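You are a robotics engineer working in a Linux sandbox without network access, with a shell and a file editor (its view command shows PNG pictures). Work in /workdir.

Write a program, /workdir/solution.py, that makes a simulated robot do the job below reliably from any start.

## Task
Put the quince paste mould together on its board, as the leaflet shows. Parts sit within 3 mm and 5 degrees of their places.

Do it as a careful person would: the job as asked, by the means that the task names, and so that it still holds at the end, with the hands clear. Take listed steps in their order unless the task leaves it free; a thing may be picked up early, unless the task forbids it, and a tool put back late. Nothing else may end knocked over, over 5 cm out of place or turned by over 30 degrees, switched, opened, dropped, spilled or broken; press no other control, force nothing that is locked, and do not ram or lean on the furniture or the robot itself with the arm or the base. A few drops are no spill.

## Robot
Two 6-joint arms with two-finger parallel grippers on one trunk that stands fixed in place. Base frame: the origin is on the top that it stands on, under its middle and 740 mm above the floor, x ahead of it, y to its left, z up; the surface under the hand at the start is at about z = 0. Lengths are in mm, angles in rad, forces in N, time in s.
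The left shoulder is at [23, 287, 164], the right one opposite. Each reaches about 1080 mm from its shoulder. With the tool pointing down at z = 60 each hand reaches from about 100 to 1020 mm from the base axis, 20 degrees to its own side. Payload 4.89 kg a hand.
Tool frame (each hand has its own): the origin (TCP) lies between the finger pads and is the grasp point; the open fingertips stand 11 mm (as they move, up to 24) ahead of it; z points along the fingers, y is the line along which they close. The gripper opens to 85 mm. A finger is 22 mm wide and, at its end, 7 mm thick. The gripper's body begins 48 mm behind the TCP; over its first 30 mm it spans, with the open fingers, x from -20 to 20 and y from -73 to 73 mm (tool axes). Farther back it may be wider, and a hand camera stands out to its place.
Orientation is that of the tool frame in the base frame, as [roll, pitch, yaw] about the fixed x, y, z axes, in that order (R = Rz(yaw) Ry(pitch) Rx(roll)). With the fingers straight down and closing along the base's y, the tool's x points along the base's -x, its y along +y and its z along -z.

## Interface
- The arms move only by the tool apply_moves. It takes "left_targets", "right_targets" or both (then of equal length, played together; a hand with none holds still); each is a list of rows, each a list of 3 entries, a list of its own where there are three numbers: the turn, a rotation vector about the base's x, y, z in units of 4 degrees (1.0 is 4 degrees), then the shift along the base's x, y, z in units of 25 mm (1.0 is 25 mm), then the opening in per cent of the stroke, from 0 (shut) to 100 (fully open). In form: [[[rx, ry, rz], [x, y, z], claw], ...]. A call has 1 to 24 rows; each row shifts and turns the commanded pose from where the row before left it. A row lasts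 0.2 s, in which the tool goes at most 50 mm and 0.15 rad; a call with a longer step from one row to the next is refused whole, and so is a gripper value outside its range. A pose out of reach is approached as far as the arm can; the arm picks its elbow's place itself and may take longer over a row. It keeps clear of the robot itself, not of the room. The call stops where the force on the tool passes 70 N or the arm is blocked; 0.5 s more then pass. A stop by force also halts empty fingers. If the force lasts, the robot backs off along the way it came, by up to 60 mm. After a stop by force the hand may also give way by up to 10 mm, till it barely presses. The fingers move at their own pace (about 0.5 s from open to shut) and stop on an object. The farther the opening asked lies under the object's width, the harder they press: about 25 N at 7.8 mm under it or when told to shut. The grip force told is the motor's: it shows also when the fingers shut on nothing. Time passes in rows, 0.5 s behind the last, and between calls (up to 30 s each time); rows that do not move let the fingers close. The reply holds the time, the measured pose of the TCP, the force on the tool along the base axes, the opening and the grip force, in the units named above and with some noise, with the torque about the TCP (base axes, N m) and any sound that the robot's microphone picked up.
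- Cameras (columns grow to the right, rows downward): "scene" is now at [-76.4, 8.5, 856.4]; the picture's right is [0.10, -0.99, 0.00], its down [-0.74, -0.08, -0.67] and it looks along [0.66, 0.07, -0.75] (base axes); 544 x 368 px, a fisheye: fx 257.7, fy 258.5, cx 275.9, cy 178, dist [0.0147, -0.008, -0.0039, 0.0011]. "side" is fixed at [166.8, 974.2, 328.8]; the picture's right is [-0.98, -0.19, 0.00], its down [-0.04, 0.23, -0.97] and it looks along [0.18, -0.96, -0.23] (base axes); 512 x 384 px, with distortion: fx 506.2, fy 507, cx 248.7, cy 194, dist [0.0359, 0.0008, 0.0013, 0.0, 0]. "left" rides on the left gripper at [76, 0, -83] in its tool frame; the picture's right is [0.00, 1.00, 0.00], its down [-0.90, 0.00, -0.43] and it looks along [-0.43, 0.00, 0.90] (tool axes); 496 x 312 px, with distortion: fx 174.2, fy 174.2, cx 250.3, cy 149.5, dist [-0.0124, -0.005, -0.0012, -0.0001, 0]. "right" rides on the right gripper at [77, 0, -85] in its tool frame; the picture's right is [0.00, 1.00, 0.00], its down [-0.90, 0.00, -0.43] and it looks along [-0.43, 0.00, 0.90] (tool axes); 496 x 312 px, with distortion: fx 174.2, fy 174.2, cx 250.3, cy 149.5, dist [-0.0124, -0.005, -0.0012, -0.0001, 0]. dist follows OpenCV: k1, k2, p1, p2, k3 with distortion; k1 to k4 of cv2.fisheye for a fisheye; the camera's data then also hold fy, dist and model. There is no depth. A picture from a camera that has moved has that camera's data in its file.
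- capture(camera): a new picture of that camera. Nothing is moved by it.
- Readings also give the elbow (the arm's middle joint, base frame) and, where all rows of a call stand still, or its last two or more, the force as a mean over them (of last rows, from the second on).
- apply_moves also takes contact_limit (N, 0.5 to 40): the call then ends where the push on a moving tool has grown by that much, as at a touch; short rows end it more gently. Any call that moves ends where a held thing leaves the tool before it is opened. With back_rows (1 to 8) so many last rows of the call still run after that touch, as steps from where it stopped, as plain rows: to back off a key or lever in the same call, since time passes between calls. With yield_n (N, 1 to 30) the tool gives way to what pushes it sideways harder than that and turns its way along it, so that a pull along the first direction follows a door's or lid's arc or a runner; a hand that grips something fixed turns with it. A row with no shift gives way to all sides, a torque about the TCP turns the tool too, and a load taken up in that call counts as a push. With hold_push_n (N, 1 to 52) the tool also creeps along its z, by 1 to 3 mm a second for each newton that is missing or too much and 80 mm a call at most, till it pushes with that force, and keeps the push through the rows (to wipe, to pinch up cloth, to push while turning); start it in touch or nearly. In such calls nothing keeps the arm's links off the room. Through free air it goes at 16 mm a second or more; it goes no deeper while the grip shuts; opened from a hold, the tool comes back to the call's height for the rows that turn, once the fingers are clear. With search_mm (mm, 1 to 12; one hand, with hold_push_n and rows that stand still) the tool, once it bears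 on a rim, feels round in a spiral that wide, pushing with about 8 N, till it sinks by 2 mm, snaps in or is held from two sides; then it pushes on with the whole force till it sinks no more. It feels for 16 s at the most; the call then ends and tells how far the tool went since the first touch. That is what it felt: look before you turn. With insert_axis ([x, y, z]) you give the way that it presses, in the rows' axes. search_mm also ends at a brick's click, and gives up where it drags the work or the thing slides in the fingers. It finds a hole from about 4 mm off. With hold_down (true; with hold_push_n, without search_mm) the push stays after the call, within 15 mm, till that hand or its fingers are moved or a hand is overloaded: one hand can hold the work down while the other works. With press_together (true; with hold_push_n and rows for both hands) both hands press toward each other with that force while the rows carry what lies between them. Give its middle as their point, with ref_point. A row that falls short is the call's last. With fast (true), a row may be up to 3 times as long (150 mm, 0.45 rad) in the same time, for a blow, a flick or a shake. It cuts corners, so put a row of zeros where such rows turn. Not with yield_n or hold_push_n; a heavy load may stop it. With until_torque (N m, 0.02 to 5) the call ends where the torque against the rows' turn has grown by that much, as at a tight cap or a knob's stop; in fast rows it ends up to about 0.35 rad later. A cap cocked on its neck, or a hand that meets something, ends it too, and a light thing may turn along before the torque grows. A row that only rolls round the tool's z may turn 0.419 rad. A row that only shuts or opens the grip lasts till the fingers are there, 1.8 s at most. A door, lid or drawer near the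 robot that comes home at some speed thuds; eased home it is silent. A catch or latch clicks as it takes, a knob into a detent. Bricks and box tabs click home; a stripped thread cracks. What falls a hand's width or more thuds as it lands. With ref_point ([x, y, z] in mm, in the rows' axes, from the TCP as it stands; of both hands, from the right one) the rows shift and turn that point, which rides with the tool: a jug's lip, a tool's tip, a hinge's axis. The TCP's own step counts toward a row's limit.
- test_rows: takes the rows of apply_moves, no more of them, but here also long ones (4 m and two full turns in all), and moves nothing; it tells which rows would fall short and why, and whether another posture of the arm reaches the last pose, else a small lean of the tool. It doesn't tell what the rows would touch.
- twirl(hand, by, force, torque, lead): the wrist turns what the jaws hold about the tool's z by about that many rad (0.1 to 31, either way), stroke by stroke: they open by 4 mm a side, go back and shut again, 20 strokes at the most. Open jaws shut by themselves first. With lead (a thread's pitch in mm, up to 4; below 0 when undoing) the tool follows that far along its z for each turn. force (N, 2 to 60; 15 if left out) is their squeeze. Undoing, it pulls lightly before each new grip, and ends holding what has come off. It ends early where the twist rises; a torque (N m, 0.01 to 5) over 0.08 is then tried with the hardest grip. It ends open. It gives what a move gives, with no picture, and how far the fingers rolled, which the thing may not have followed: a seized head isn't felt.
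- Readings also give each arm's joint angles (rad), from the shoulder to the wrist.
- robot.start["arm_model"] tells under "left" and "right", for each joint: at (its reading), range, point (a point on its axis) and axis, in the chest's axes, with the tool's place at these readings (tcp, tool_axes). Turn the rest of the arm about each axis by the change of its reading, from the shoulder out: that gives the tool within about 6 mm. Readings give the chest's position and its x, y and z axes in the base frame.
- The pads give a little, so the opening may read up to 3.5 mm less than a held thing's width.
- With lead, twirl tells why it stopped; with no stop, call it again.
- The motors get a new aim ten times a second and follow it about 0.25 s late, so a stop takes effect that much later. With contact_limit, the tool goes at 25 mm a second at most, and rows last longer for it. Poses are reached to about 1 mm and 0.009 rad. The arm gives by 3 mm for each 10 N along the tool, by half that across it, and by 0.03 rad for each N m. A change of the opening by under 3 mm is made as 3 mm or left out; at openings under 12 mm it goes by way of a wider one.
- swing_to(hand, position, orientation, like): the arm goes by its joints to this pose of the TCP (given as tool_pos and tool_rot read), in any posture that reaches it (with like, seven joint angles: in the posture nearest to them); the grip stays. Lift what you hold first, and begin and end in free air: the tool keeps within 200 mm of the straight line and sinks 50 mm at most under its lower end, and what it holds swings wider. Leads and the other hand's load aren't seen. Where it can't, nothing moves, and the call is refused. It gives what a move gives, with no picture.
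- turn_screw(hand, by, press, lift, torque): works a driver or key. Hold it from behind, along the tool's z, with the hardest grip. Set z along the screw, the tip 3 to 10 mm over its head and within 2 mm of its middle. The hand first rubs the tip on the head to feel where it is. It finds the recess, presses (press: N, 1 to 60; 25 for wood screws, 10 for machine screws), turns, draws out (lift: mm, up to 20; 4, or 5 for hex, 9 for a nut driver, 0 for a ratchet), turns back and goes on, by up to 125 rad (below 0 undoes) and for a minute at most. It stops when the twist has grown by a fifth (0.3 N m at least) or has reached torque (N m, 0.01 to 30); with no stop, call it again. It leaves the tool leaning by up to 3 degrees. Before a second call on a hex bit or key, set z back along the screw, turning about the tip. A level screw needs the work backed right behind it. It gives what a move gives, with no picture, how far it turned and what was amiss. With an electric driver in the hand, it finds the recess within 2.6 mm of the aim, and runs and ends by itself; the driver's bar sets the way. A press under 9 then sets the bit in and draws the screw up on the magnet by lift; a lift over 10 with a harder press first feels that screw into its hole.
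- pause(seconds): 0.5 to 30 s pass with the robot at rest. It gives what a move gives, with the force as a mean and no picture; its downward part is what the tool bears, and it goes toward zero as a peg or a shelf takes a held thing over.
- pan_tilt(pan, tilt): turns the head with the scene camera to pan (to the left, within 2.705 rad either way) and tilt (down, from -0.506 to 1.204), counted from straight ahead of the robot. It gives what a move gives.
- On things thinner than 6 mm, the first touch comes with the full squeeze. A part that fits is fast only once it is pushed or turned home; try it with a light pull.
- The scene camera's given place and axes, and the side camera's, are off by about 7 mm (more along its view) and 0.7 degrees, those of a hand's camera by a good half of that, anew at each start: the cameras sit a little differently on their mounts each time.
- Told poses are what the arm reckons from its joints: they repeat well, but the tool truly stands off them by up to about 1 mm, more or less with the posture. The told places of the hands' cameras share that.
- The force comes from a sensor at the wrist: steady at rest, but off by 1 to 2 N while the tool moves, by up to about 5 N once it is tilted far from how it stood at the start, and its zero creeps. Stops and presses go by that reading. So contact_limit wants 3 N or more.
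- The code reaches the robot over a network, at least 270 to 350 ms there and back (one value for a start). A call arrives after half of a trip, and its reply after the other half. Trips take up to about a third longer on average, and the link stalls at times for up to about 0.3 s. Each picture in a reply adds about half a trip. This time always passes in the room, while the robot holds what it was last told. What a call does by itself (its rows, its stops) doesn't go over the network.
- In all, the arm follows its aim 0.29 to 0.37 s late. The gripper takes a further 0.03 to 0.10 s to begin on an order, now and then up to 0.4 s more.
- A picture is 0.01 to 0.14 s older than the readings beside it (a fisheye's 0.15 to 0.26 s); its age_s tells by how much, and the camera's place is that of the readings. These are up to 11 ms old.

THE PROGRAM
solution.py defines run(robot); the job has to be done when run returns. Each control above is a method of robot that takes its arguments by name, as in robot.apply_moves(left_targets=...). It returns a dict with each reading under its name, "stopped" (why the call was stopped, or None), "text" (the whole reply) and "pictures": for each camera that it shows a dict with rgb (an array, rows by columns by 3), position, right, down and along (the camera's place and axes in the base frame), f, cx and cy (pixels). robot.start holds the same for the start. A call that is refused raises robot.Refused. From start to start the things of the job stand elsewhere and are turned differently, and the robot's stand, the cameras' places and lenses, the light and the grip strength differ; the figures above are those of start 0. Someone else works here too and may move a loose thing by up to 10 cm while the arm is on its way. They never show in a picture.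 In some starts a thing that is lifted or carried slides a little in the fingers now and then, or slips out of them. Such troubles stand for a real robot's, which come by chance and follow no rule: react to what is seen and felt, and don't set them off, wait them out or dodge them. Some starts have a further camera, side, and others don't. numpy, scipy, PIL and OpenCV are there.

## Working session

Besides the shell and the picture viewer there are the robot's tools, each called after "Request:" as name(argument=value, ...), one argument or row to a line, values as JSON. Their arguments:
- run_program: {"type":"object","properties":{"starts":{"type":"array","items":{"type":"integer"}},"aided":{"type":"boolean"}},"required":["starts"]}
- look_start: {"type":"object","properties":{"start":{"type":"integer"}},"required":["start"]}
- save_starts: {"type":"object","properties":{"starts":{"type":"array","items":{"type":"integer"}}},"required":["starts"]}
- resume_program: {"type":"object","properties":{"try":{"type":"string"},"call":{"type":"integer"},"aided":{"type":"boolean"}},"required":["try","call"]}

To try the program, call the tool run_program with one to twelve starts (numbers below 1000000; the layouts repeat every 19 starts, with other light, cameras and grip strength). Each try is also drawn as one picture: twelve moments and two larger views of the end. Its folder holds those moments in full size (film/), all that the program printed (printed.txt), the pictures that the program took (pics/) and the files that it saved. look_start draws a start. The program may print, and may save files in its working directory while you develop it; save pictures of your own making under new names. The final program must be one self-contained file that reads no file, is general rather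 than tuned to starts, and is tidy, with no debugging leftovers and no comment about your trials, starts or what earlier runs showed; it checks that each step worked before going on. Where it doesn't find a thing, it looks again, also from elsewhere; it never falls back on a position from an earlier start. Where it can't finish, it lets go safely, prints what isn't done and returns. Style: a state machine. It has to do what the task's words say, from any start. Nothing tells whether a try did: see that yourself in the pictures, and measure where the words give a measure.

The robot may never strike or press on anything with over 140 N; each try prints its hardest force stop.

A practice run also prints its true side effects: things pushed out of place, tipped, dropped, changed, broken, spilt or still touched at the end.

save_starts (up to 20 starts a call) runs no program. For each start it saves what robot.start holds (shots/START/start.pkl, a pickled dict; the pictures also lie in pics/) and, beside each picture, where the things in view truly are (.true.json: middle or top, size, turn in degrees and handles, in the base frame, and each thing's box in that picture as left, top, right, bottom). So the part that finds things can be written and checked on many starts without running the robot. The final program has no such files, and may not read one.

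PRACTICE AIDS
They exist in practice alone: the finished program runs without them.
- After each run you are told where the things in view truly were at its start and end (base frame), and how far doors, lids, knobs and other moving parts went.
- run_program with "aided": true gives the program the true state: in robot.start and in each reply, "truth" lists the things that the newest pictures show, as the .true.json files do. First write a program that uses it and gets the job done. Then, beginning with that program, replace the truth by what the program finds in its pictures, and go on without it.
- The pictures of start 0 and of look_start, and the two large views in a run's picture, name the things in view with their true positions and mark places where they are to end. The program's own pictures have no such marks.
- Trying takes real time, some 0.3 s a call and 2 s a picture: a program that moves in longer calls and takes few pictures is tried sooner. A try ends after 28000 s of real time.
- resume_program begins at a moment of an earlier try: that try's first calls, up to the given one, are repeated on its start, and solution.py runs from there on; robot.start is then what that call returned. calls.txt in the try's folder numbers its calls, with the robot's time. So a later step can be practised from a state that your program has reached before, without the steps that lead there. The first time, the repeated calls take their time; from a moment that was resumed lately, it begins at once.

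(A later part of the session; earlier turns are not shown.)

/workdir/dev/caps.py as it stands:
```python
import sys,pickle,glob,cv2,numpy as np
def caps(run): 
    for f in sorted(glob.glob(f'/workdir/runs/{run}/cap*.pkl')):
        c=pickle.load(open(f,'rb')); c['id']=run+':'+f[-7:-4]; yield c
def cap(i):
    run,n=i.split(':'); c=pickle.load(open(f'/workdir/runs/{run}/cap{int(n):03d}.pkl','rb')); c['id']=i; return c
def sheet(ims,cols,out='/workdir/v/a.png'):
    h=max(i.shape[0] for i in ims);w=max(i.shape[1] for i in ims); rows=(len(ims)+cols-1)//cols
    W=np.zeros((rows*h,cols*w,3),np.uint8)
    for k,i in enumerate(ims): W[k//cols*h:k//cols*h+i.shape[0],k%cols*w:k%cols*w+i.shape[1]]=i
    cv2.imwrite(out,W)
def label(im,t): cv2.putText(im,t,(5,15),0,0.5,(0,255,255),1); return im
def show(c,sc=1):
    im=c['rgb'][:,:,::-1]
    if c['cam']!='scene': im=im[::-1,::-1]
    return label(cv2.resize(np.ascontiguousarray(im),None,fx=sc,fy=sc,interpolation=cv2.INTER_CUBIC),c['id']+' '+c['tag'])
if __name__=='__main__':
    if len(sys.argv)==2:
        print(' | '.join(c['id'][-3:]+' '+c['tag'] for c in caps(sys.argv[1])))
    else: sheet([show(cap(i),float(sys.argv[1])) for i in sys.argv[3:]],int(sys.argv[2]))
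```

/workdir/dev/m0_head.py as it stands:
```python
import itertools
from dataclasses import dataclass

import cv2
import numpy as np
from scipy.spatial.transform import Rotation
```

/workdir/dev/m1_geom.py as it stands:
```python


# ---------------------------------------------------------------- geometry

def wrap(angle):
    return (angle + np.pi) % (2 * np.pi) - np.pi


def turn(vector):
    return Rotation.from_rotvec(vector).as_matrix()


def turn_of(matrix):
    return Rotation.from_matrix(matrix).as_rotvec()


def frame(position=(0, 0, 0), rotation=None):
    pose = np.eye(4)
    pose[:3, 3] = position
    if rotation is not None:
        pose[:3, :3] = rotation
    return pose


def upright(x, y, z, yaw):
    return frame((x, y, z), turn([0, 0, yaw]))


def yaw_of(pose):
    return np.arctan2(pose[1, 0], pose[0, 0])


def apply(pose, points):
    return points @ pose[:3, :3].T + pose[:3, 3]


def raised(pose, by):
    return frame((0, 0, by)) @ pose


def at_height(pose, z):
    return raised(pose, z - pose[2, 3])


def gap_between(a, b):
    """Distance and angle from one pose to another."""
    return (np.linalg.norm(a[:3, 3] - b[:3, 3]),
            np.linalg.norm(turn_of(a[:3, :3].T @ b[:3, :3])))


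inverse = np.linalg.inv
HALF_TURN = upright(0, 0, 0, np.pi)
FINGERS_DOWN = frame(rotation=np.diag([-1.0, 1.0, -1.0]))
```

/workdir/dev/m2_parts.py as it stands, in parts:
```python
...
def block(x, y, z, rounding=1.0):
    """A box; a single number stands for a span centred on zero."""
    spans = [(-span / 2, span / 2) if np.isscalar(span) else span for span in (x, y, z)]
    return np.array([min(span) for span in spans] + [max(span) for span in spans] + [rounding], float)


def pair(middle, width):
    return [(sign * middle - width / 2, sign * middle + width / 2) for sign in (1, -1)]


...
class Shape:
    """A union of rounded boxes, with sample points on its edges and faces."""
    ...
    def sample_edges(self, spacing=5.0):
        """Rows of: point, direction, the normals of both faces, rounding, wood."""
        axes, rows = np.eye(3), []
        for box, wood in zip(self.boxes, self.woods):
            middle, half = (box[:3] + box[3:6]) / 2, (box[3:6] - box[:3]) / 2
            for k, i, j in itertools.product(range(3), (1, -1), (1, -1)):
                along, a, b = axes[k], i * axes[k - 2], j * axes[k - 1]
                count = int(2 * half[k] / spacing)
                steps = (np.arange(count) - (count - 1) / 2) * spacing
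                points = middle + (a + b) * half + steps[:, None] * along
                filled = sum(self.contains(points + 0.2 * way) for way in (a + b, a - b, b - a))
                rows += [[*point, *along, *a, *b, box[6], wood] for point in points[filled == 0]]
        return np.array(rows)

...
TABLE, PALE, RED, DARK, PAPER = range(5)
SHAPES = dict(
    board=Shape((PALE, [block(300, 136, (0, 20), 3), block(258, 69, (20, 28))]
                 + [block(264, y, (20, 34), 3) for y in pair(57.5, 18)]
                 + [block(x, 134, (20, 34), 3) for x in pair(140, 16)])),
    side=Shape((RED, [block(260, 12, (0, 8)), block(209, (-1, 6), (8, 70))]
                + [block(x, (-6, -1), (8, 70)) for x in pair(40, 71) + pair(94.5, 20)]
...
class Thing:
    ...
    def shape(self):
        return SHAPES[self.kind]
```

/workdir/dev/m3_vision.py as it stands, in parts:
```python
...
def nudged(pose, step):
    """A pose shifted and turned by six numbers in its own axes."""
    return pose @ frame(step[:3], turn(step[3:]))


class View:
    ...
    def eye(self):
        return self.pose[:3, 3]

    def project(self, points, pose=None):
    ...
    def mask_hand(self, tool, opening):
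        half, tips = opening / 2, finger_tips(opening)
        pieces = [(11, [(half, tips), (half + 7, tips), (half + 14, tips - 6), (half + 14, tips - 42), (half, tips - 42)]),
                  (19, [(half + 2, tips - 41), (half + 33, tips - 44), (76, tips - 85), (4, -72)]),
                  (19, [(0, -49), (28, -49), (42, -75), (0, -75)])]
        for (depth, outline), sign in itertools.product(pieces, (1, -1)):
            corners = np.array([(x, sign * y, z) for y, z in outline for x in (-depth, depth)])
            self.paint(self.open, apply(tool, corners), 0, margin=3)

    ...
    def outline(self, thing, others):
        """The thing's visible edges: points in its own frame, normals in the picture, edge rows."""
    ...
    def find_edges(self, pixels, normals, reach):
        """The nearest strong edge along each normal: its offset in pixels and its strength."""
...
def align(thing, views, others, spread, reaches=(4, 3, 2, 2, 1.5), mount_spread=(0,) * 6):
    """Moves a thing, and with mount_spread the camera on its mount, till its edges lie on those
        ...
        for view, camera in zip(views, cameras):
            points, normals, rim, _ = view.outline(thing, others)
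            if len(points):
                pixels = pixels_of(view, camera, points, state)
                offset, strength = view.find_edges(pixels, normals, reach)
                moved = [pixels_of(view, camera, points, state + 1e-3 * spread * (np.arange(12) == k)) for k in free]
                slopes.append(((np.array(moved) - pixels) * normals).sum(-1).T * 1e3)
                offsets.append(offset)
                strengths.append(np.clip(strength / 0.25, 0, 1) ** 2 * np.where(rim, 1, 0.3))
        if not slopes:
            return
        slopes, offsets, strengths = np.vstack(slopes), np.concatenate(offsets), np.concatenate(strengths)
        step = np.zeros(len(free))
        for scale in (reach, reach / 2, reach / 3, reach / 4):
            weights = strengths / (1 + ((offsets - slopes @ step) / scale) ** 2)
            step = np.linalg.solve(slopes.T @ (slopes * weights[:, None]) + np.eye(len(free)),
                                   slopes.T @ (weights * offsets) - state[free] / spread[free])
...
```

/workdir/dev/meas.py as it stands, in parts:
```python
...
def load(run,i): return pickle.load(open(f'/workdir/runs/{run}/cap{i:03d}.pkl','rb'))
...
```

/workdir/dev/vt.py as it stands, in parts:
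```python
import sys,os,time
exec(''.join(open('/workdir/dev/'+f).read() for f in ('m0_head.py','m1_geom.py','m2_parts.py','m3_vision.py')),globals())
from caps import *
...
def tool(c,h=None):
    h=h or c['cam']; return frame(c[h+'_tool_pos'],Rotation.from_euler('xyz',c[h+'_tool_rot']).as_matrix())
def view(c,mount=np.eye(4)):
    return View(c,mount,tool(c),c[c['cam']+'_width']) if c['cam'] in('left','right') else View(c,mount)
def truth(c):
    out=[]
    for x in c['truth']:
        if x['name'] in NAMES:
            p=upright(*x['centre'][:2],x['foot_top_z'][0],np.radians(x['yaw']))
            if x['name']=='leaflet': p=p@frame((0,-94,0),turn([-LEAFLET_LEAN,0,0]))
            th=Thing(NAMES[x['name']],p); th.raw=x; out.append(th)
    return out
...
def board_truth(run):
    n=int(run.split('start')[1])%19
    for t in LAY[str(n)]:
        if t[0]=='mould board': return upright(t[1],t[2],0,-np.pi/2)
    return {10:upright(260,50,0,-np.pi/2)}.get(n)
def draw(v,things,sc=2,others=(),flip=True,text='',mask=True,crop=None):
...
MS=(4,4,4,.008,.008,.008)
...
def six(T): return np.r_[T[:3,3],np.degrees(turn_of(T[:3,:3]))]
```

View /workdir/v/a.png

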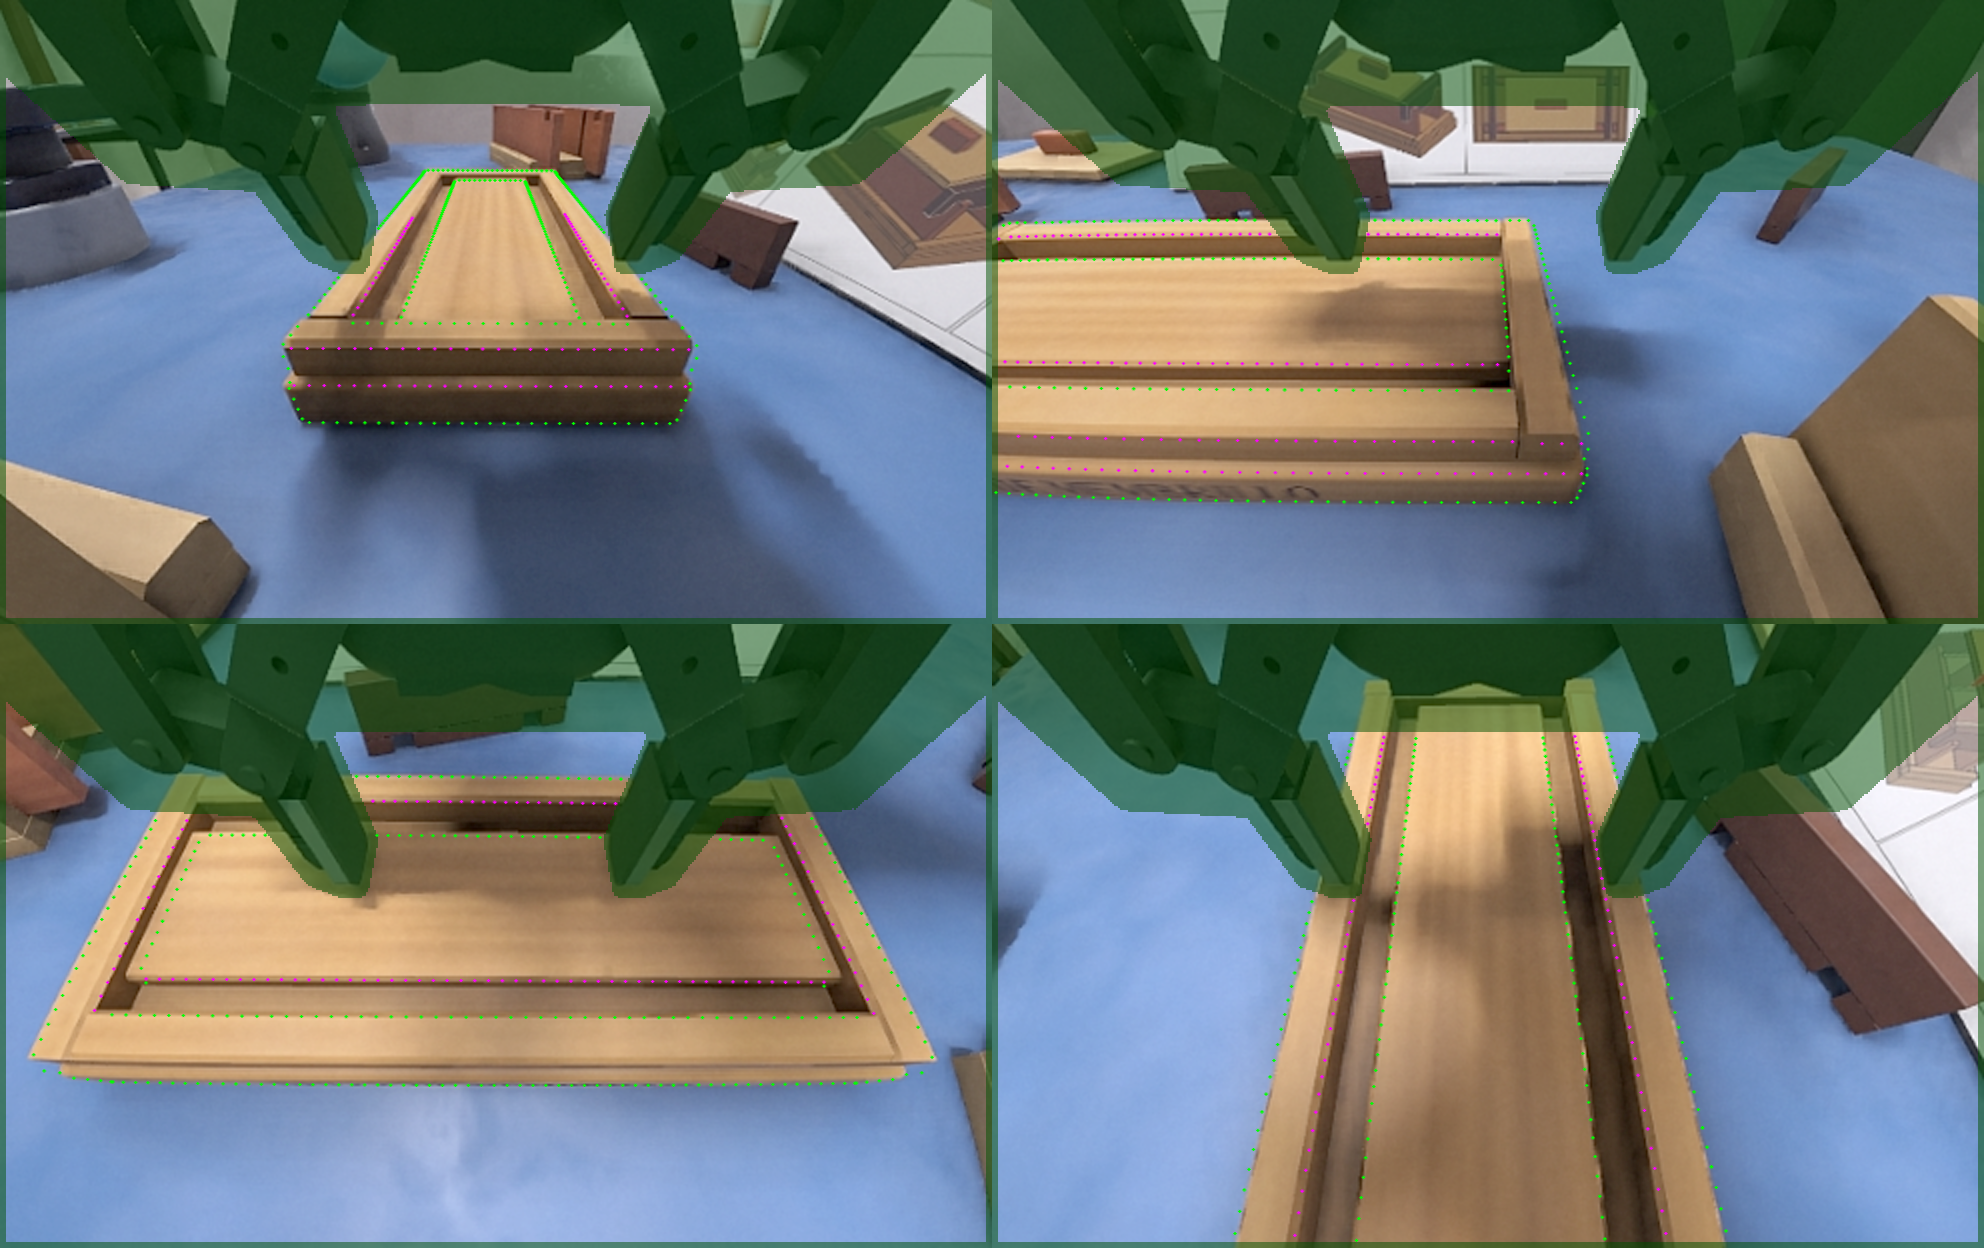

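```bash
cd /workdir/dev; python3 - <<'E'
s=open('m3_vision.py').read()
s=s.replace("""        pieces = [(11, [(half, tips), (half + 7, tips), (half + 14, tips - 6), (half + 14, tips - 42), (half, tips - 42)]),
                  (19, [(half + 2, tips - 41), (half + 33, tips - 44), (76, tips - 85), (4, -72)]),
                  (19, [(0, -49), (28, -49), (42, -75), (0, -75)])]""","""        pieces = [(11, [(half, tips), (half + 7, tips), (half + 13, tips - 7), (half + 13, tips - 40), (half, tips - 40)]),
                  (19, [(half + 2, tips - 41), (half + 13, tips - 41), (18, -72), (5, -72)]),
                  (14, [(half + 8, tips - 42), (half + 33, tips - 46), (72, tips - 85), (30, -72)]),
                  (12, [(0, -49), (28, -49), (42, -75), (0, -75)])]""")
open('m3_vision.py','w').write(s)
E
cat > shapefit.py <<'E'
from vt import *
def shapefit(make,params,sets,iters=4,reach=2,prior=1.0,only_rim=False):
    """sets: list of (pose, views, others, spread, mount_spread)"""
    names=list(params)
    for it in range(iters):
        sh=make(**params); SHAPES['x']=sh
        dB=[(make(**{**params,n:params[n]+1e-3}).boxes-sh.boxes)/1e-3 for n in names]
        H=np.eye(len(names))/prior**2; g=np.zeros(len(names)); res=[]
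        for S in sets:
            pose,views,others,spread,ms=S[:5]
            th=Thing('x',pose); align(th,views,others,spread,reaches=(3,2,1.5),mount_spread=ms); S[0]=th.pose
            sp=np.r_[spread,ms]; free=np.flatnonzero(sp); J=[];r=[];w=[]
            for v in views:
                pts,nr,rim,e=v.outline(th,others)
                if not len(pts): continue
                px=v.project(apply(th.pose,pts)); off,st=v.find_edges(px,nr,reach)
                cols=[]
                for k in free:
                    s_=np.zeros(12); s_[k]=1e-3*sp[k]
                    cols.append(((v.project(apply(nudged(th.pose,s_[:6]),pts),nudged(v.pose,s_[6:]))-px)*nr).sum(1)*1e3)
                a,b=e[:,6:9],e[:,9:12]; inner=e[:,:3]-.1*(a+b)
                bi=((inner[:,None]>sh.low)&(inner[:,None]<sh.high)).all(-1).argmax(1)
                for d in dB:
                    d=d[bi]; mv=np.where(a+b>0,d[:,3:6],0)+np.where(a+b<0,d[:,:3],0)+d[:,6:7]*(pts-e[:,:3])/e[:,12:13]
                    cols.append(((v.project(apply(th.pose,pts+1e-2*mv))-px)*nr).sum(1)*1e2)
                J.append(np.array(cols).T); r.append(off); w.append(np.clip(st/.25,0,1)**2*np.where(rim,1,0 if only_rim else .3)/(1+(off/.7)**2))
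            J=np.vstack(J);r=np.concatenate(r);w=np.concatenate(w); n=len(free)
            A=J.T@(J*w[:,None]); A[:n,:n]+=np.eye(n); y=J.T@(w*r)
            K=A[n:,:n]@np.linalg.inv(A[:n,:n]); H+=A[n:,n:]-K@A[:n,n:]; g+=y[n:]-K@y[:n]; res.append(np.sqrt((w*r*r).sum()/w.sum()))
        d=np.linalg.solve(H,g)
        params={n:params[n]+np.clip(x,-1,1) for n,x in zip(names,d)}
        for n in params:
            if n[0]=='r': params[n]=max(params[n],.1)
        print(round(np.mean(res),3),{n:round(float(x),2) for n,x in params.items()})
    return params
RUNS=['016_start9']+[f'017_start{n}' for n in (20,21,22,23,24,25,26,27,29,30,31)]
def calsets():
    out={}
    for run in RUNS:
        al=list(caps(run))
        for h in ('left','right'):
            cs=[c for c in al if c['tag']=='cal' and c['cam']==h]
            if cs: out[run,h]=(cs,[t for t in truth(al[0]) if t.kind in('bar',)])
    return out
E
cat > t2.py <<'E'
from shapefit import *
def make(L,W,rb,zb,fw,fz,ri,ro,rz,rr,ei,eo,ew,ez,re,fl):
    return Shape((PALE,[block(L,W,(0,zb),rb),block(fl,fw,(zb,fz),.5)]+[block(2*ei,(s*ri,s*ro),(zb,rz),rr) for s in(1,-1)]+[block((s*ei,s*eo),ew,(zb,ez),re) for s in (1,-1)]))
sets=[]
for (run,h),(cs,oth) in calsets().items():
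    if int(cs[0]['id'][-3:])>12: continue
    vs=[view(c) for c in cs]; b=Thing('board',board_truth(run))
    align(b,vs,oth,(3,3,0,0,0,.02),reaches=(10,8,6,4,3,2,2,1.5),mount_spread=MS)
    print(run,h,six(inverse(board_truth(run))@b.pose),six(inverse(vs[0].told)@vs[0].pose))
    sets.append([b.pose,vs,oth,(3,3,0,0,0,.02),MS])
vs=[view(cap(f'004_start3:{i}')) for i in range(12)]; b=Thing('board',board_truth('004_start3'))
align(b,vs,[],(3,3,0,0,0,.02),reaches=(10,8,6,4,3,2,2,1.5),mount_spread=MS); sets.append([b.pose,vs,[],(3,3,0,0,0,.02),MS])
shapefit(make,dict(L=300,W=136,rb=3,zb=20,fw=69,fz=28,ri=48.5,ro=66.5,rz=34,rr=3,ei=132,eo=148,ew=134,ez=34,re=3,fl=262),sets,iters=7)
for S in sets: print(six(S[0]),six(inverse(S[1][0].told)@S[1][0].pose))
E
python3 t2.py
```

```text
016_start9 left [-0.07 -1.25  0.    0.    0.   -0.1 ] [-0.34  1.73 -9.89  0.21  0.03 -0.01]
017_start20 left [-0.05 -1.13  0.    0.    0.   -0.16] [ 2.47  0.03 -4.4  -0.07  0.27  0.07]
017_start21 left [-0.43 -0.91  0.    0.    0.    0.05] [-3.03 -1.63 -3.1  -0.23 -0.24 -0.06]
017_start22 left [ 0.32 -1.09  0.    0.    0.   -0.3 ] [ 1.08  2.38 -1.73 -0.28  0.57  0.21]
017_start23 left [-0.77 -1.    0.    0.    0.    0.1 ] [ 0.41  2.88 -4.43 -0.39  0.01  0.02]
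017_start24 left [-0.17  0.13  0.    0.    0.   -0.26] [  3.1    1.36 -10.63  -0.29   0.73   0.27]
017_start25 right [ 0.12 -0.81  0.    0.    0.    0.09] [ 0.1  -0.62  1.08  0.21  0.02  0.04]
017_start26 left [-1.46 -0.39  0.    0.    0.   -0.03] [ 3.06  0.58 -6.88 -0.38 -0.01 -0.04]
017_start27 left [-0.32 -0.57  0.    0.    0.    0.02] [-0.84  0.96 -4.25 -0.29  0.25  0.11]
017_start29 left [ 0.51 -1.51  0.    0.    0.   -0.27] [-0.69  1.31 -6.7   0.04  0.23  0.04]
017_start30 left [ 0.64 -1.57  0.    0.    0.    0.14] [ 2.79  0.18 -0.97  0.29  0.36  0.15]
017_start31 left [-1.51 -1.17  0.    0.    0.    0.25] [  0.2   -0.09 -10.96  -0.18   0.3    0.18]
0.557 {'L': 299.0, 'W': 135.0, 'rb': 2.27, 'zb': 19.11, 'fw': 68.19, 'fz': 28.8, 'ri': 47.68, 'ro': 65.5, 'rz': 33.82, 'rr': 3.11, 'ei': 131.0, 'eo': 147.0, 'ew': 133.0, 'ez': 33.94, 're': 2.0, 'fl': 261.0}
0.428 {'L': 298.0, 'W': 134.37, 'rb': 2.13, 'zb': 18.19, 'fw': 67.67, 'fz': 28.87, 'ri': 47.37, 'ro': 64.7, 'rz': 33.22, 'rr': 2.27, 'ei': 130.0, 'eo': 146.22, 'ew': 132.0, 'ez': 33.62, 're': 2.25, 'fl': 260.0}
0.391 {'L': 297.28, 'W': 134.32, 'rb': 2.24, 'zb': 17.61, 'fw': 67.38, 'fz': 28.65, 'ri': 47.31, 'ro': 64.14, 'rz': 32.62, 'rr': 1.29, 'ei': 129.12, 'eo': 145.97, 'ew': 131.42, 'ez': 33.41, 're': 2.81, 'fl': 260.0}
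0.357 {'L': 297.23, 'W': 134.57, 'rb': 2.57, 'zb': 17.33, 'fw': 67.29, 'fz': 28.42, 'ri': 47.34, 'ro': 63.85, 'rz': 32.28, 'rr': 0.7, 'ei': 128.75, 'eo': 145.96, 'ew': 131.3, 'ez': 33.33, 're': 3.26, 'fl': 260.0}
0.343 {'L': 297.44, 'W': 134.84, 'rb': 2.97, 'zb': 17.31, 'fw': 67.26, 'fz': 28.29, 'ri': 47.37, 'ro': 63.69, 'rz': 32.1, 'rr': 0.33, 'ei': 128.56, 'eo': 146.01, 'ew': 131.3, 'ez': 33.35, 're': 3.62, 'fl': 260.0}
0.333 {'L': 297.68, 'W': 135.02, 'rb': 3.32, 'zb': 17.33, 'fw': 67.24, 'fz': 28.23, 'ri': 47.38, 'ro': 63.61, 'rz': 32.03, 'rr': 0.16, 'ei': 128.44, 'eo': 146.06, 'ew': 131.31, 'ez': 33.4, 're': 3.91, 'fl': 260.0}
0.33 {'L': 297.92, 'W': 135.17, 'rb': 3.61, 'zb': 17.43, 'fw': 67.24, 'fz': 28.22, 'ri': 47.39, 'ro': 63.57, 'rz': 32.02, 'rr': 0.1, 'ei': 128.4, 'eo': 146.13, 'ew': 131.34, 'ez': 33.44, 're': 4.09, 'fl': 260.0}
[359.03   0.24   0.    -0.    -0.   -90.08] [-0.65  0.53 -4.98  0.28  0.09 -0.01]
[309.47 -50.07   0.    -0.    -0.   -90.08] [ 3.01 -0.94  1.53  0.01  0.19 -0.02]
[309.78   0.38   0.     0.     0.   -89.91] [-2.75 -2.5   2.62 -0.14 -0.3  -0.05]
[309.14  -0.35   0.    -0.    -0.   -90.15] [ 2.99  1.07  3.93 -0.23  0.2   0.03]
[309.61 -49.18   0.     0.     0.   -89.88] [ 1.1   2.47  1.15 -0.19 -0.13 -0.02]
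[360.69 -99.8    0.    -0.    -0.   -90.2 ] [ 3.72  0.97 -5.   -0.12  0.6   0.21]
[209.92   0.01   0.     0.     0.   -89.96] [-0.96 -0.51  6.24  0.52  0.16  0.17]
[310.39   1.43   0.     0.     0.   -89.93] [ 3.86  0.6  -1.5  -0.12 -0.15 -0.13]
[360.01 -49.52   0.     0.     0.   -89.79] [-0.35  0.39  1.4  -0.13  0.21 -0.08]
[258.98  49.55   0.    -0.    -0.   -90.12] [ 0.08 -0.06 -0.92  0.07  0.14 -0.15]
[258.99  49.55   0.     0.     0.   -89.72] [ 3.45 -0.31  4.82  0.5   0.24  0.04]
[359.12 -48.33   0.     0.     0.   -89.56] [-0.1  -0.94 -5.69 -0.03  0.36  0.13]
[309.55  -0.42   0.     0.     0.   -89.97] [-0.66 -0.18  0.88  0.16 -0.14  0.02]
```

```bash
cd /workdir/dev; cat > t3.py <<'E'
from shapefit import *
def ortho(v,T,o,u,w,ur,wr,s=10,grid=5):
    a=np.arange(ur[0],ur[1],1/s);b=np.arange(wr[1],wr[0],-1/s)
    P=np.array(o,float)+a[None,:,None]*np.array(u,float)+b[:,None,None]*np.array(w,float)
    m=v.project(apply(T,P)).astype(np.float32)
    im=cv2.remap(np.ascontiguousarray(v.rgb[:,:,::-1]).astype(np.uint8),m[...,0],m[...,1],cv2.INTER_CUBIC)
    im=(255*(im/255.)**0.7).astype(np.uint8)
    for t in range(int(np.ceil(ur[0]/grid))*grid,int(ur[1]),grid):
        x=int(round((t-ur[0])*s)); im[::10,min(x,im.shape[1]-1)]=(0,255,0)
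        if t%10==0: cv2.putText(im,str(t),(x+1,12),0,.4,(0,255,255),1)
    for t in range(int(np.ceil(wr[0]/grid))*grid,int(wr[1]),grid):
        y=int(round((wr[1]-t)*s)); im[min(y,im.shape[0]-1),::10]=(0,255,0)
        if t%10==0: cv2.putText(im,str(t),(1,y-1),0,.4,(0,255,255),1)
    return im
if __name__=='__main__':
    M=frame((-.66,-.18,.88),turn(np.radians([.16,-.14,.02]))); B=upright(309.55,-.42,0,np.radians(-89.97))
    vs=[view(cap(f'004_start3:{i}'),M) for i in range(12)]
    for v in vs[:5]: print(apply(inverse(B),v.eye))
    sheet([ortho(vs[0],B,(147,0,0),(0,1,0),(0,0,1),(20,80),(-5,50)),ortho(vs[1],B,(147,0,0),(0,1,0),(0,0,1),(-80,-20),(-5,50)),ortho(vs[2],B,(0,-65,0),(1,0,0),(0,0,1),(100,160),(-5,50)),
     ortho(vs[1],B,(0,0,33),(1,0,0),(0,1,0),(100,160),(-75,-20)),ortho(vs[2],B,(0,0,33),(1,0,0),(0,1,0),(100,160),(-75,-20)),ortho(vs[2],B,(0,0,33),(1,0,0),(0,1,0),(100,160),(20,75))],3)
E
python3 t3.py
```

```text
[230.15   0.39  98.16]
[190.56 -39.29 118.15]
[ 120.48 -110.76  110.89]
[ 191.2  -122.71  149.4 ]
[  0.41 -76.54 143.63]
```

View /workdir/v/a.png

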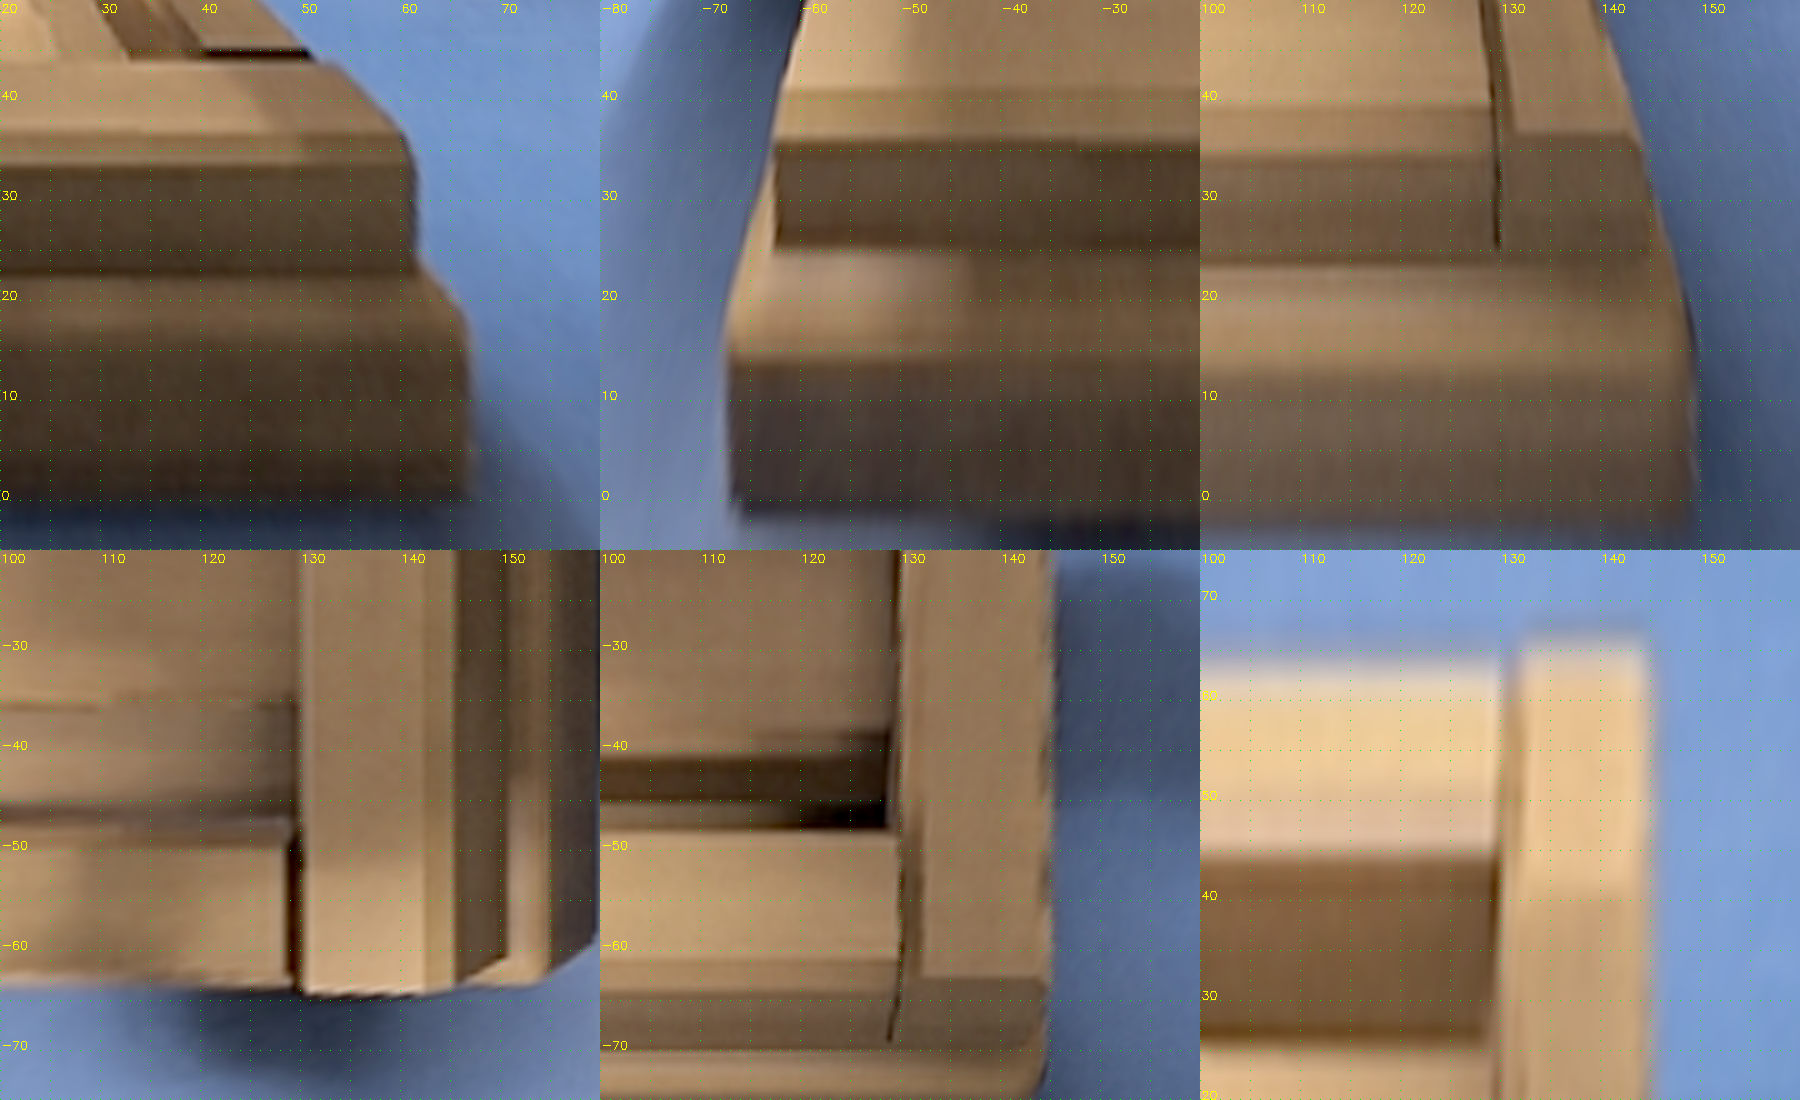

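```bash
cd /workdir/dev; python3 - <<'E'
s=open('m2_parts.py').read()
s=s.replace('''    """A box; a single number stands for a span centred on zero."""''','''    """A box. A single number stands for a span centred on zero; the rounding may differ
    between the edges along x, y and z."""''')
s=s.replace("""    return np.array([min(span) for span in spans] + [max(span) for span in spans] + [rounding], float)""","""    return np.r_[np.min(spans, axis=1), np.max(spans, axis=1), np.ones(3) * rounding]""")
s=s.replace("*b, box[6], wood]","*b, box[6 + k], wood]")
open('m2_parts.py','w').write(s)
s=open('shapefit.py').read()
s=s.replace("d[:,6:7]*(pts-e[:,:3])/e[:,12:13]","(d[:,6:9]*e[:,3:6]).sum(1,keepdims=True)*(pts-e[:,:3])/np.maximum(e[:,12:13],1e-6)")
open('shapefit.py','w').write(s)
s=open('t2.py').read()
i=s.index('def make'); j=s.index('sets=[]')
s=s[:i]+'''def make(rb,fw,ri,ro,rr,ei,eo,ew,L=300,W=136,fz=28,z=34):
    return Shape((PALE,[block(L,W,(0,20),rb),block(2*ei,fw,(20,fz),.3)]+[block(2*ei,(s*ri,s*ro),(20,z),(rr,0,0)) for s in(1,-1)]+[block((s*ei,s*eo),ew,(20,z),(0,rr,0)) for s in (1,-1)]))
P=dict(rb=4,fw=69,ri=48,ro=63,rr=3,ei=130.5,eo=145.5,ew=126)
SHAPES['board']=make(**P)
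'''+s[j:]
s=s.replace("dict(L=300,W=136,rb=3,zb=20,fw=69,fz=28,ri=48.5,ro=66.5,rz=34,rr=3,ei=132,eo=148,ew=134,ez=34,re=3,fl=262),sets,iters=7)","P,sets,iters=5,only_rim=True)\nshapefit(make,dict(P,L=300,W=136,fz=28,z=34),sets,iters=5,only_rim=True)")
open('t2.py','w').write(s)
E
sed -i 's/np.where(rim, 1, 0.3)/np.where(rim, 1, 0.05)/' m3_vision.py; python3 t2.py
```

```text
016_start9 left [-0.24 -0.96  0.    0.    0.   -0.07] [-0.01 -0.12 -5.7   0.18 -0.02 -0.02]
017_start20 left [ 0.06 -0.46  0.    0.    0.   -0.09] [ 3.42 -1.47  0.77 -0.08  0.1  -0.01]
017_start21 left [-0.37  0.1   0.    0.    0.    0.15] [-2.73 -2.17  2.11 -0.08 -0.28 -0.08]
017_start22 left [ 0.28 -0.64  0.    0.    0.   -0.17] [ 2.96  1.31  3.38 -0.17  0.22  0.02]
017_start23 left [-0.83 -0.51  0.    0.    0.    0.2 ] [ 0.85  1.52  0.35 -0.34 -0.08 -0.01]
017_start24 left [-0.2   0.94  0.    0.    0.   -0.22] [ 3.46  0.57 -5.45 -0.19  0.64  0.22]
017_start25 right [-0.01  0.07  0.    0.    0.    0.1 ] [-0.42 -0.41  5.71  0.51  0.09  0.05]
017_start26 left [-1.51  0.6   0.    0.    0.    0.06] [ 2.88  0.75 -2.01 -0.06  0.03 -0.03]
017_start27 left [-0.53  0.19  0.    0.    0.    0.12] [ 0.52 -0.05  0.8  -0.21  0.02  0.01]
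017_start29 left [ 0.44 -0.9   0.    0.    0.   -0.28] [ 0.05 -0.65 -1.59 -0.03  0.1   0.  ]
017_start30 left [ 0.45 -0.89  0.    0.    0.    0.24] [ 4.15 -0.94  4.09  0.39  0.12  0.03]
017_start31 left [-1.66 -0.79  0.    0.    0.    0.35] [ 0.56 -1.37 -6.44 -0.1   0.23  0.16]
0.468 {'rb': 4.87, 'fw': 68.0, 'ri': 47.89, 'ro': 63.35, 'rr': 2.23, 'ei': 130.58, 'eo': 145.37, 'ew': 127.0}
0.364 {'rb': 5.34, 'fw': 67.61, 'ri': 47.77, 'ro': 63.66, 'rr': 2.56, 'ei': 130.36, 'eo': 145.56, 'ew': 127.77}
0.329 {'rb': 5.73, 'fw': 67.54, 'ri': 47.7, 'ro': 63.76, 'rr': 2.67, 'ei': 130.22, 'eo': 145.61, 'ew': 127.9}
0.324 {'rb': 5.94, 'fw': 67.52, 'ri': 47.66, 'ro': 63.81, 'rr': 2.75, 'ei': 130.14, 'eo': 145.64, 'ew': 127.93}
0.323 {'rb': 6.04, 'fw': 67.52, 'ri': 47.65, 'ro': 63.83, 'rr': 2.78, 'ei': 130.09, 'eo': 145.66, 'ew': 127.95}
0.468 {'rb': 4.72, 'fw': 68.0, 'ri': 47.86, 'ro': 63.33, 'rr': 2.22, 'ei': 130.66, 'eo': 145.34, 'ew': 127.0, 'L': 300.1, 'W': 135.91, 'fz': 28.4, 'z': 34.15}
0.367 {'rb': 4.85, 'fw': 67.41, 'ri': 47.69, 'ro': 63.6, 'rr': 2.73, 'ei': 130.51, 'eo': 145.43, 'ew': 127.63, 'L': 300.01, 'W': 135.72, 'fz': 28.72, 'z': 34.49}
0.327 {'rb': 5.15, 'fw': 67.26, 'ri': 47.62, 'ro': 63.71, 'rr': 2.98, 'ei': 130.49, 'eo': 145.47, 'ew': 127.72, 'L': 300.17, 'W': 135.68, 'fz': 29.02, 'z': 34.77}
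0.321 {'rb': 5.3, 'fw': 67.22, 'ri': 47.58, 'ro': 63.75, 'rr': 3.1, 'ei': 130.47, 'eo': 145.49, 'ew': 127.72, 'L': 300.24, 'W': 135.66, 'fz': 29.15, 'z': 34.91}
0.32 {'rb': 5.37, 'fw': 67.21, 'ri': 47.56, 'ro': 63.76, 'rr': 3.05, 'ei': 130.45, 'eo': 145.49, 'ew': 127.69, 'L': 300.27, 'W': 135.64, 'fz': 29.22, 'z': 34.93}
[359.05   0.23   0.    -0.    -0.   -90.12] [-0.53  0.82 -6.34  0.25  0.06  0.03]
[309.5  -50.04   0.    -0.    -0.   -90.1 ] [ 3.14 -0.68  0.22 -0.04  0.17 -0.02]
[309.81   0.38   0.     0.     0.   -89.84] [-2.77 -2.3   1.33 -0.19 -0.28 -0.11]
[309.17  -0.31   0.    -0.    -0.   -90.08] [ 2.96  1.45  2.68 -0.24  0.24 -0.04]
[309.63 -49.2    0.     0.     0.   -89.89] [ 1.49  2.7  -0.13 -0.24 -0.2  -0.03]
[360.74 -99.77   0.    -0.    -0.   -90.16] [ 3.83  1.28 -6.27 -0.16  0.6   0.15]
[209.95   0.02   0.     0.     0.   -89.84] [-0.84 -0.15  5.01  0.51  0.18  0.05]
[310.43   1.49   0.     0.     0.   -89.82] [ 4.    0.98 -2.75 -0.12 -0.13 -0.25]
[360.05 -49.49   0.     0.     0.   -89.79] [-0.02  0.62  0.16 -0.19  0.15 -0.07]
[259.01  49.55   0.    -0.    -0.   -90.25] [ 0.27  0.28 -2.19  0.04  0.07 -0.05]
[259.02  49.55   0.     0.     0.   -89.68] [ 3.52  0.09  3.59  0.5   0.24 -0.01]
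[359.14 -48.36   0.     0.     0.   -89.55] [-0.12 -0.77 -6.92 -0.09  0.37  0.12]
[309.56  -0.42   0.    -0.    -0.   -90.24] [-0.1  -0.1  -0.39  0.05 -0.29  0.23]
```

```bash
cd /workdir/dev; python3 - <<'E'
s=open('m2_parts.py').read()
i=s.index("    board=Shape"); j=s.index("    side=Shape")
s=s[:i]+"""    board=Shape((PALE, [block(300, 136, (0, 20), 6), block(260.5, 67.6, (20, 28), 0.3)]
                 + [block(260.5, y, (20, 34), (2.8, 0, 0)) for y in pair(55.75, 16.2)]
                 + [block(x, 128, (20, 34), (0, 2.8, 0)) for x in pair(137.95, 15.4)])),
"""+s[j:]
open('m2_parts.py','w').write(s)
E
cat > mounts.py <<'E'
from shapefit import *
import pickle
M={}
for (run,h),(cs,oth) in calsets().items():
    vs=[view(c) for c in cs]; b=Thing('board',board_truth(run))
    first=int(cs[0]['id'][-3:])
    prev=[c for c in caps(run) if int(c['id'][-3:])<first and c['tag'].startswith('done')]
    oth=oth+[t for t in truth(cs[0])+truth(cs[1]) if t.kind in('side','wall','bar') and t.pose[2,3]>15]
    align(b,vs,oth,(3,3,0,0,0,.02),reaches=(10,8,6,4,3,2,2,1.5),mount_spread=MS)
    M[run,h]=(inverse(vs[0].told)@vs[0].pose,b.pose); print(run,h,len(prev),six(inverse(board_truth(run))@b.pose),six(M[run,h][0]))
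vs=[view(cap(f'004_start3:{i}')) for i in range(12)]; b=Thing('board',board_truth('004_start3'))
align(b,vs,[],(3,3,0,0,0,.02),reaches=(10,8,6,4,3,2,2,1.5),mount_spread=MS); M['004_start3','right']=(inverse(vs[0].told)@vs[0].pose,b.pose)
pickle.dump(M,open('mounts.pkl','wb'))
E
python3 mounts.py | grep right
cat >> shapefit.py <<'E'
import pickle
def mview(c):
    M=pickle.load(open('/workdir/dev/mounts.pkl','rb')); return view(c,M[c['id'].split(':')[0],c['cam']][0])
def nearest(ts,kind,p): return min([t for t in ts if t.kind==kind],key=lambda t:np.linalg.norm(t.pose[:2,3]-p[:2]))
def picksets(kind):
    for run in RUNS:
        al=list(caps(run))
        for i,c in enumerate(al):
            if c['tag']=='look '+kind and i+1<len(al) and al[i+1]['tag']=='near '+kind:
                ts=truth(c); t=nearest(ts,kind,tool(c)[:3,3])
                yield run,t,[mview(c),mview(al[i+1])],[o for o in ts if o is not t and o.kind!='leaflet']
E
cat > t4.py <<'E'
from shapefit import *
ims=[]
for kind in ('side','wall','bar','lid'):
    for n,(run,t,vs,oth) in enumerate(picksets(kind)):
        if n not in (0,3): continue
        p=t.pose; align(t,vs,oth,(2,2,0,0,0,.02)); print(kind,run,six(inverse(p)@t.pose))
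        ims.append(draw(vs[1],[t]+[o for o in oth if 'rack' in o.kind],sc=3,others=oth,crop=(130,0,400,210),text=run))
sheet(ims[::2]+ims[1:2]+ims[3:4],2)
E
python3 t4.py
```

```text
016_start9 right 6 [ 2.95 -0.17  0.    0.    0.   -0.46] [ 4.28 -0.69  6.38 -0.05  0.34  0.04]
017_start20 right 1 [-0.08  1.06  0.    0.    0.   -0.3 ] [-5.08  3.51  1.29  0.13 -0.32 -0.15]
017_start25 right 0 [-0.01 -0.05  0.    0.    0.    0.1 ] [-0.69 -0.64  5.29  0.45  0.14  0.09]
017_start26 right 1 [-0.32 -0.24  0.    0.    0.    0.28] [-5.09  3.67  1.13 -0.56 -0.28 -0.02]
017_start30 right 1 [ 1.39  1.18  0.    0.    0.   -0.15] [-3.05 -1.37  5.43  0.35 -0.15 -0.02]
side 016_start9 [ 0.95  0.5   0.    0.    0.   -0.55]
side 017_start20 [ 0.55 -1.47  0.    0.    0.    0.68]
wall 016_start9 [-1.21  0.58  0.    0.    0.    0.15]
wall 017_start20 [-0.45 -0.14  0.    0.    0.   -0.6 ]
bar 016_start9 [ 0.17 -0.25  0.    0.    0.   -0.31]
bar 017_start20 [ 1.25 -0.13  0.    0.    0.   -0.23]
lid 016_start9 [-0.23  0.15  0.    0.    0.    0.03]
lid 017_start27 [ 0.17  0.53  0.    0.    0.   -0.23]
```

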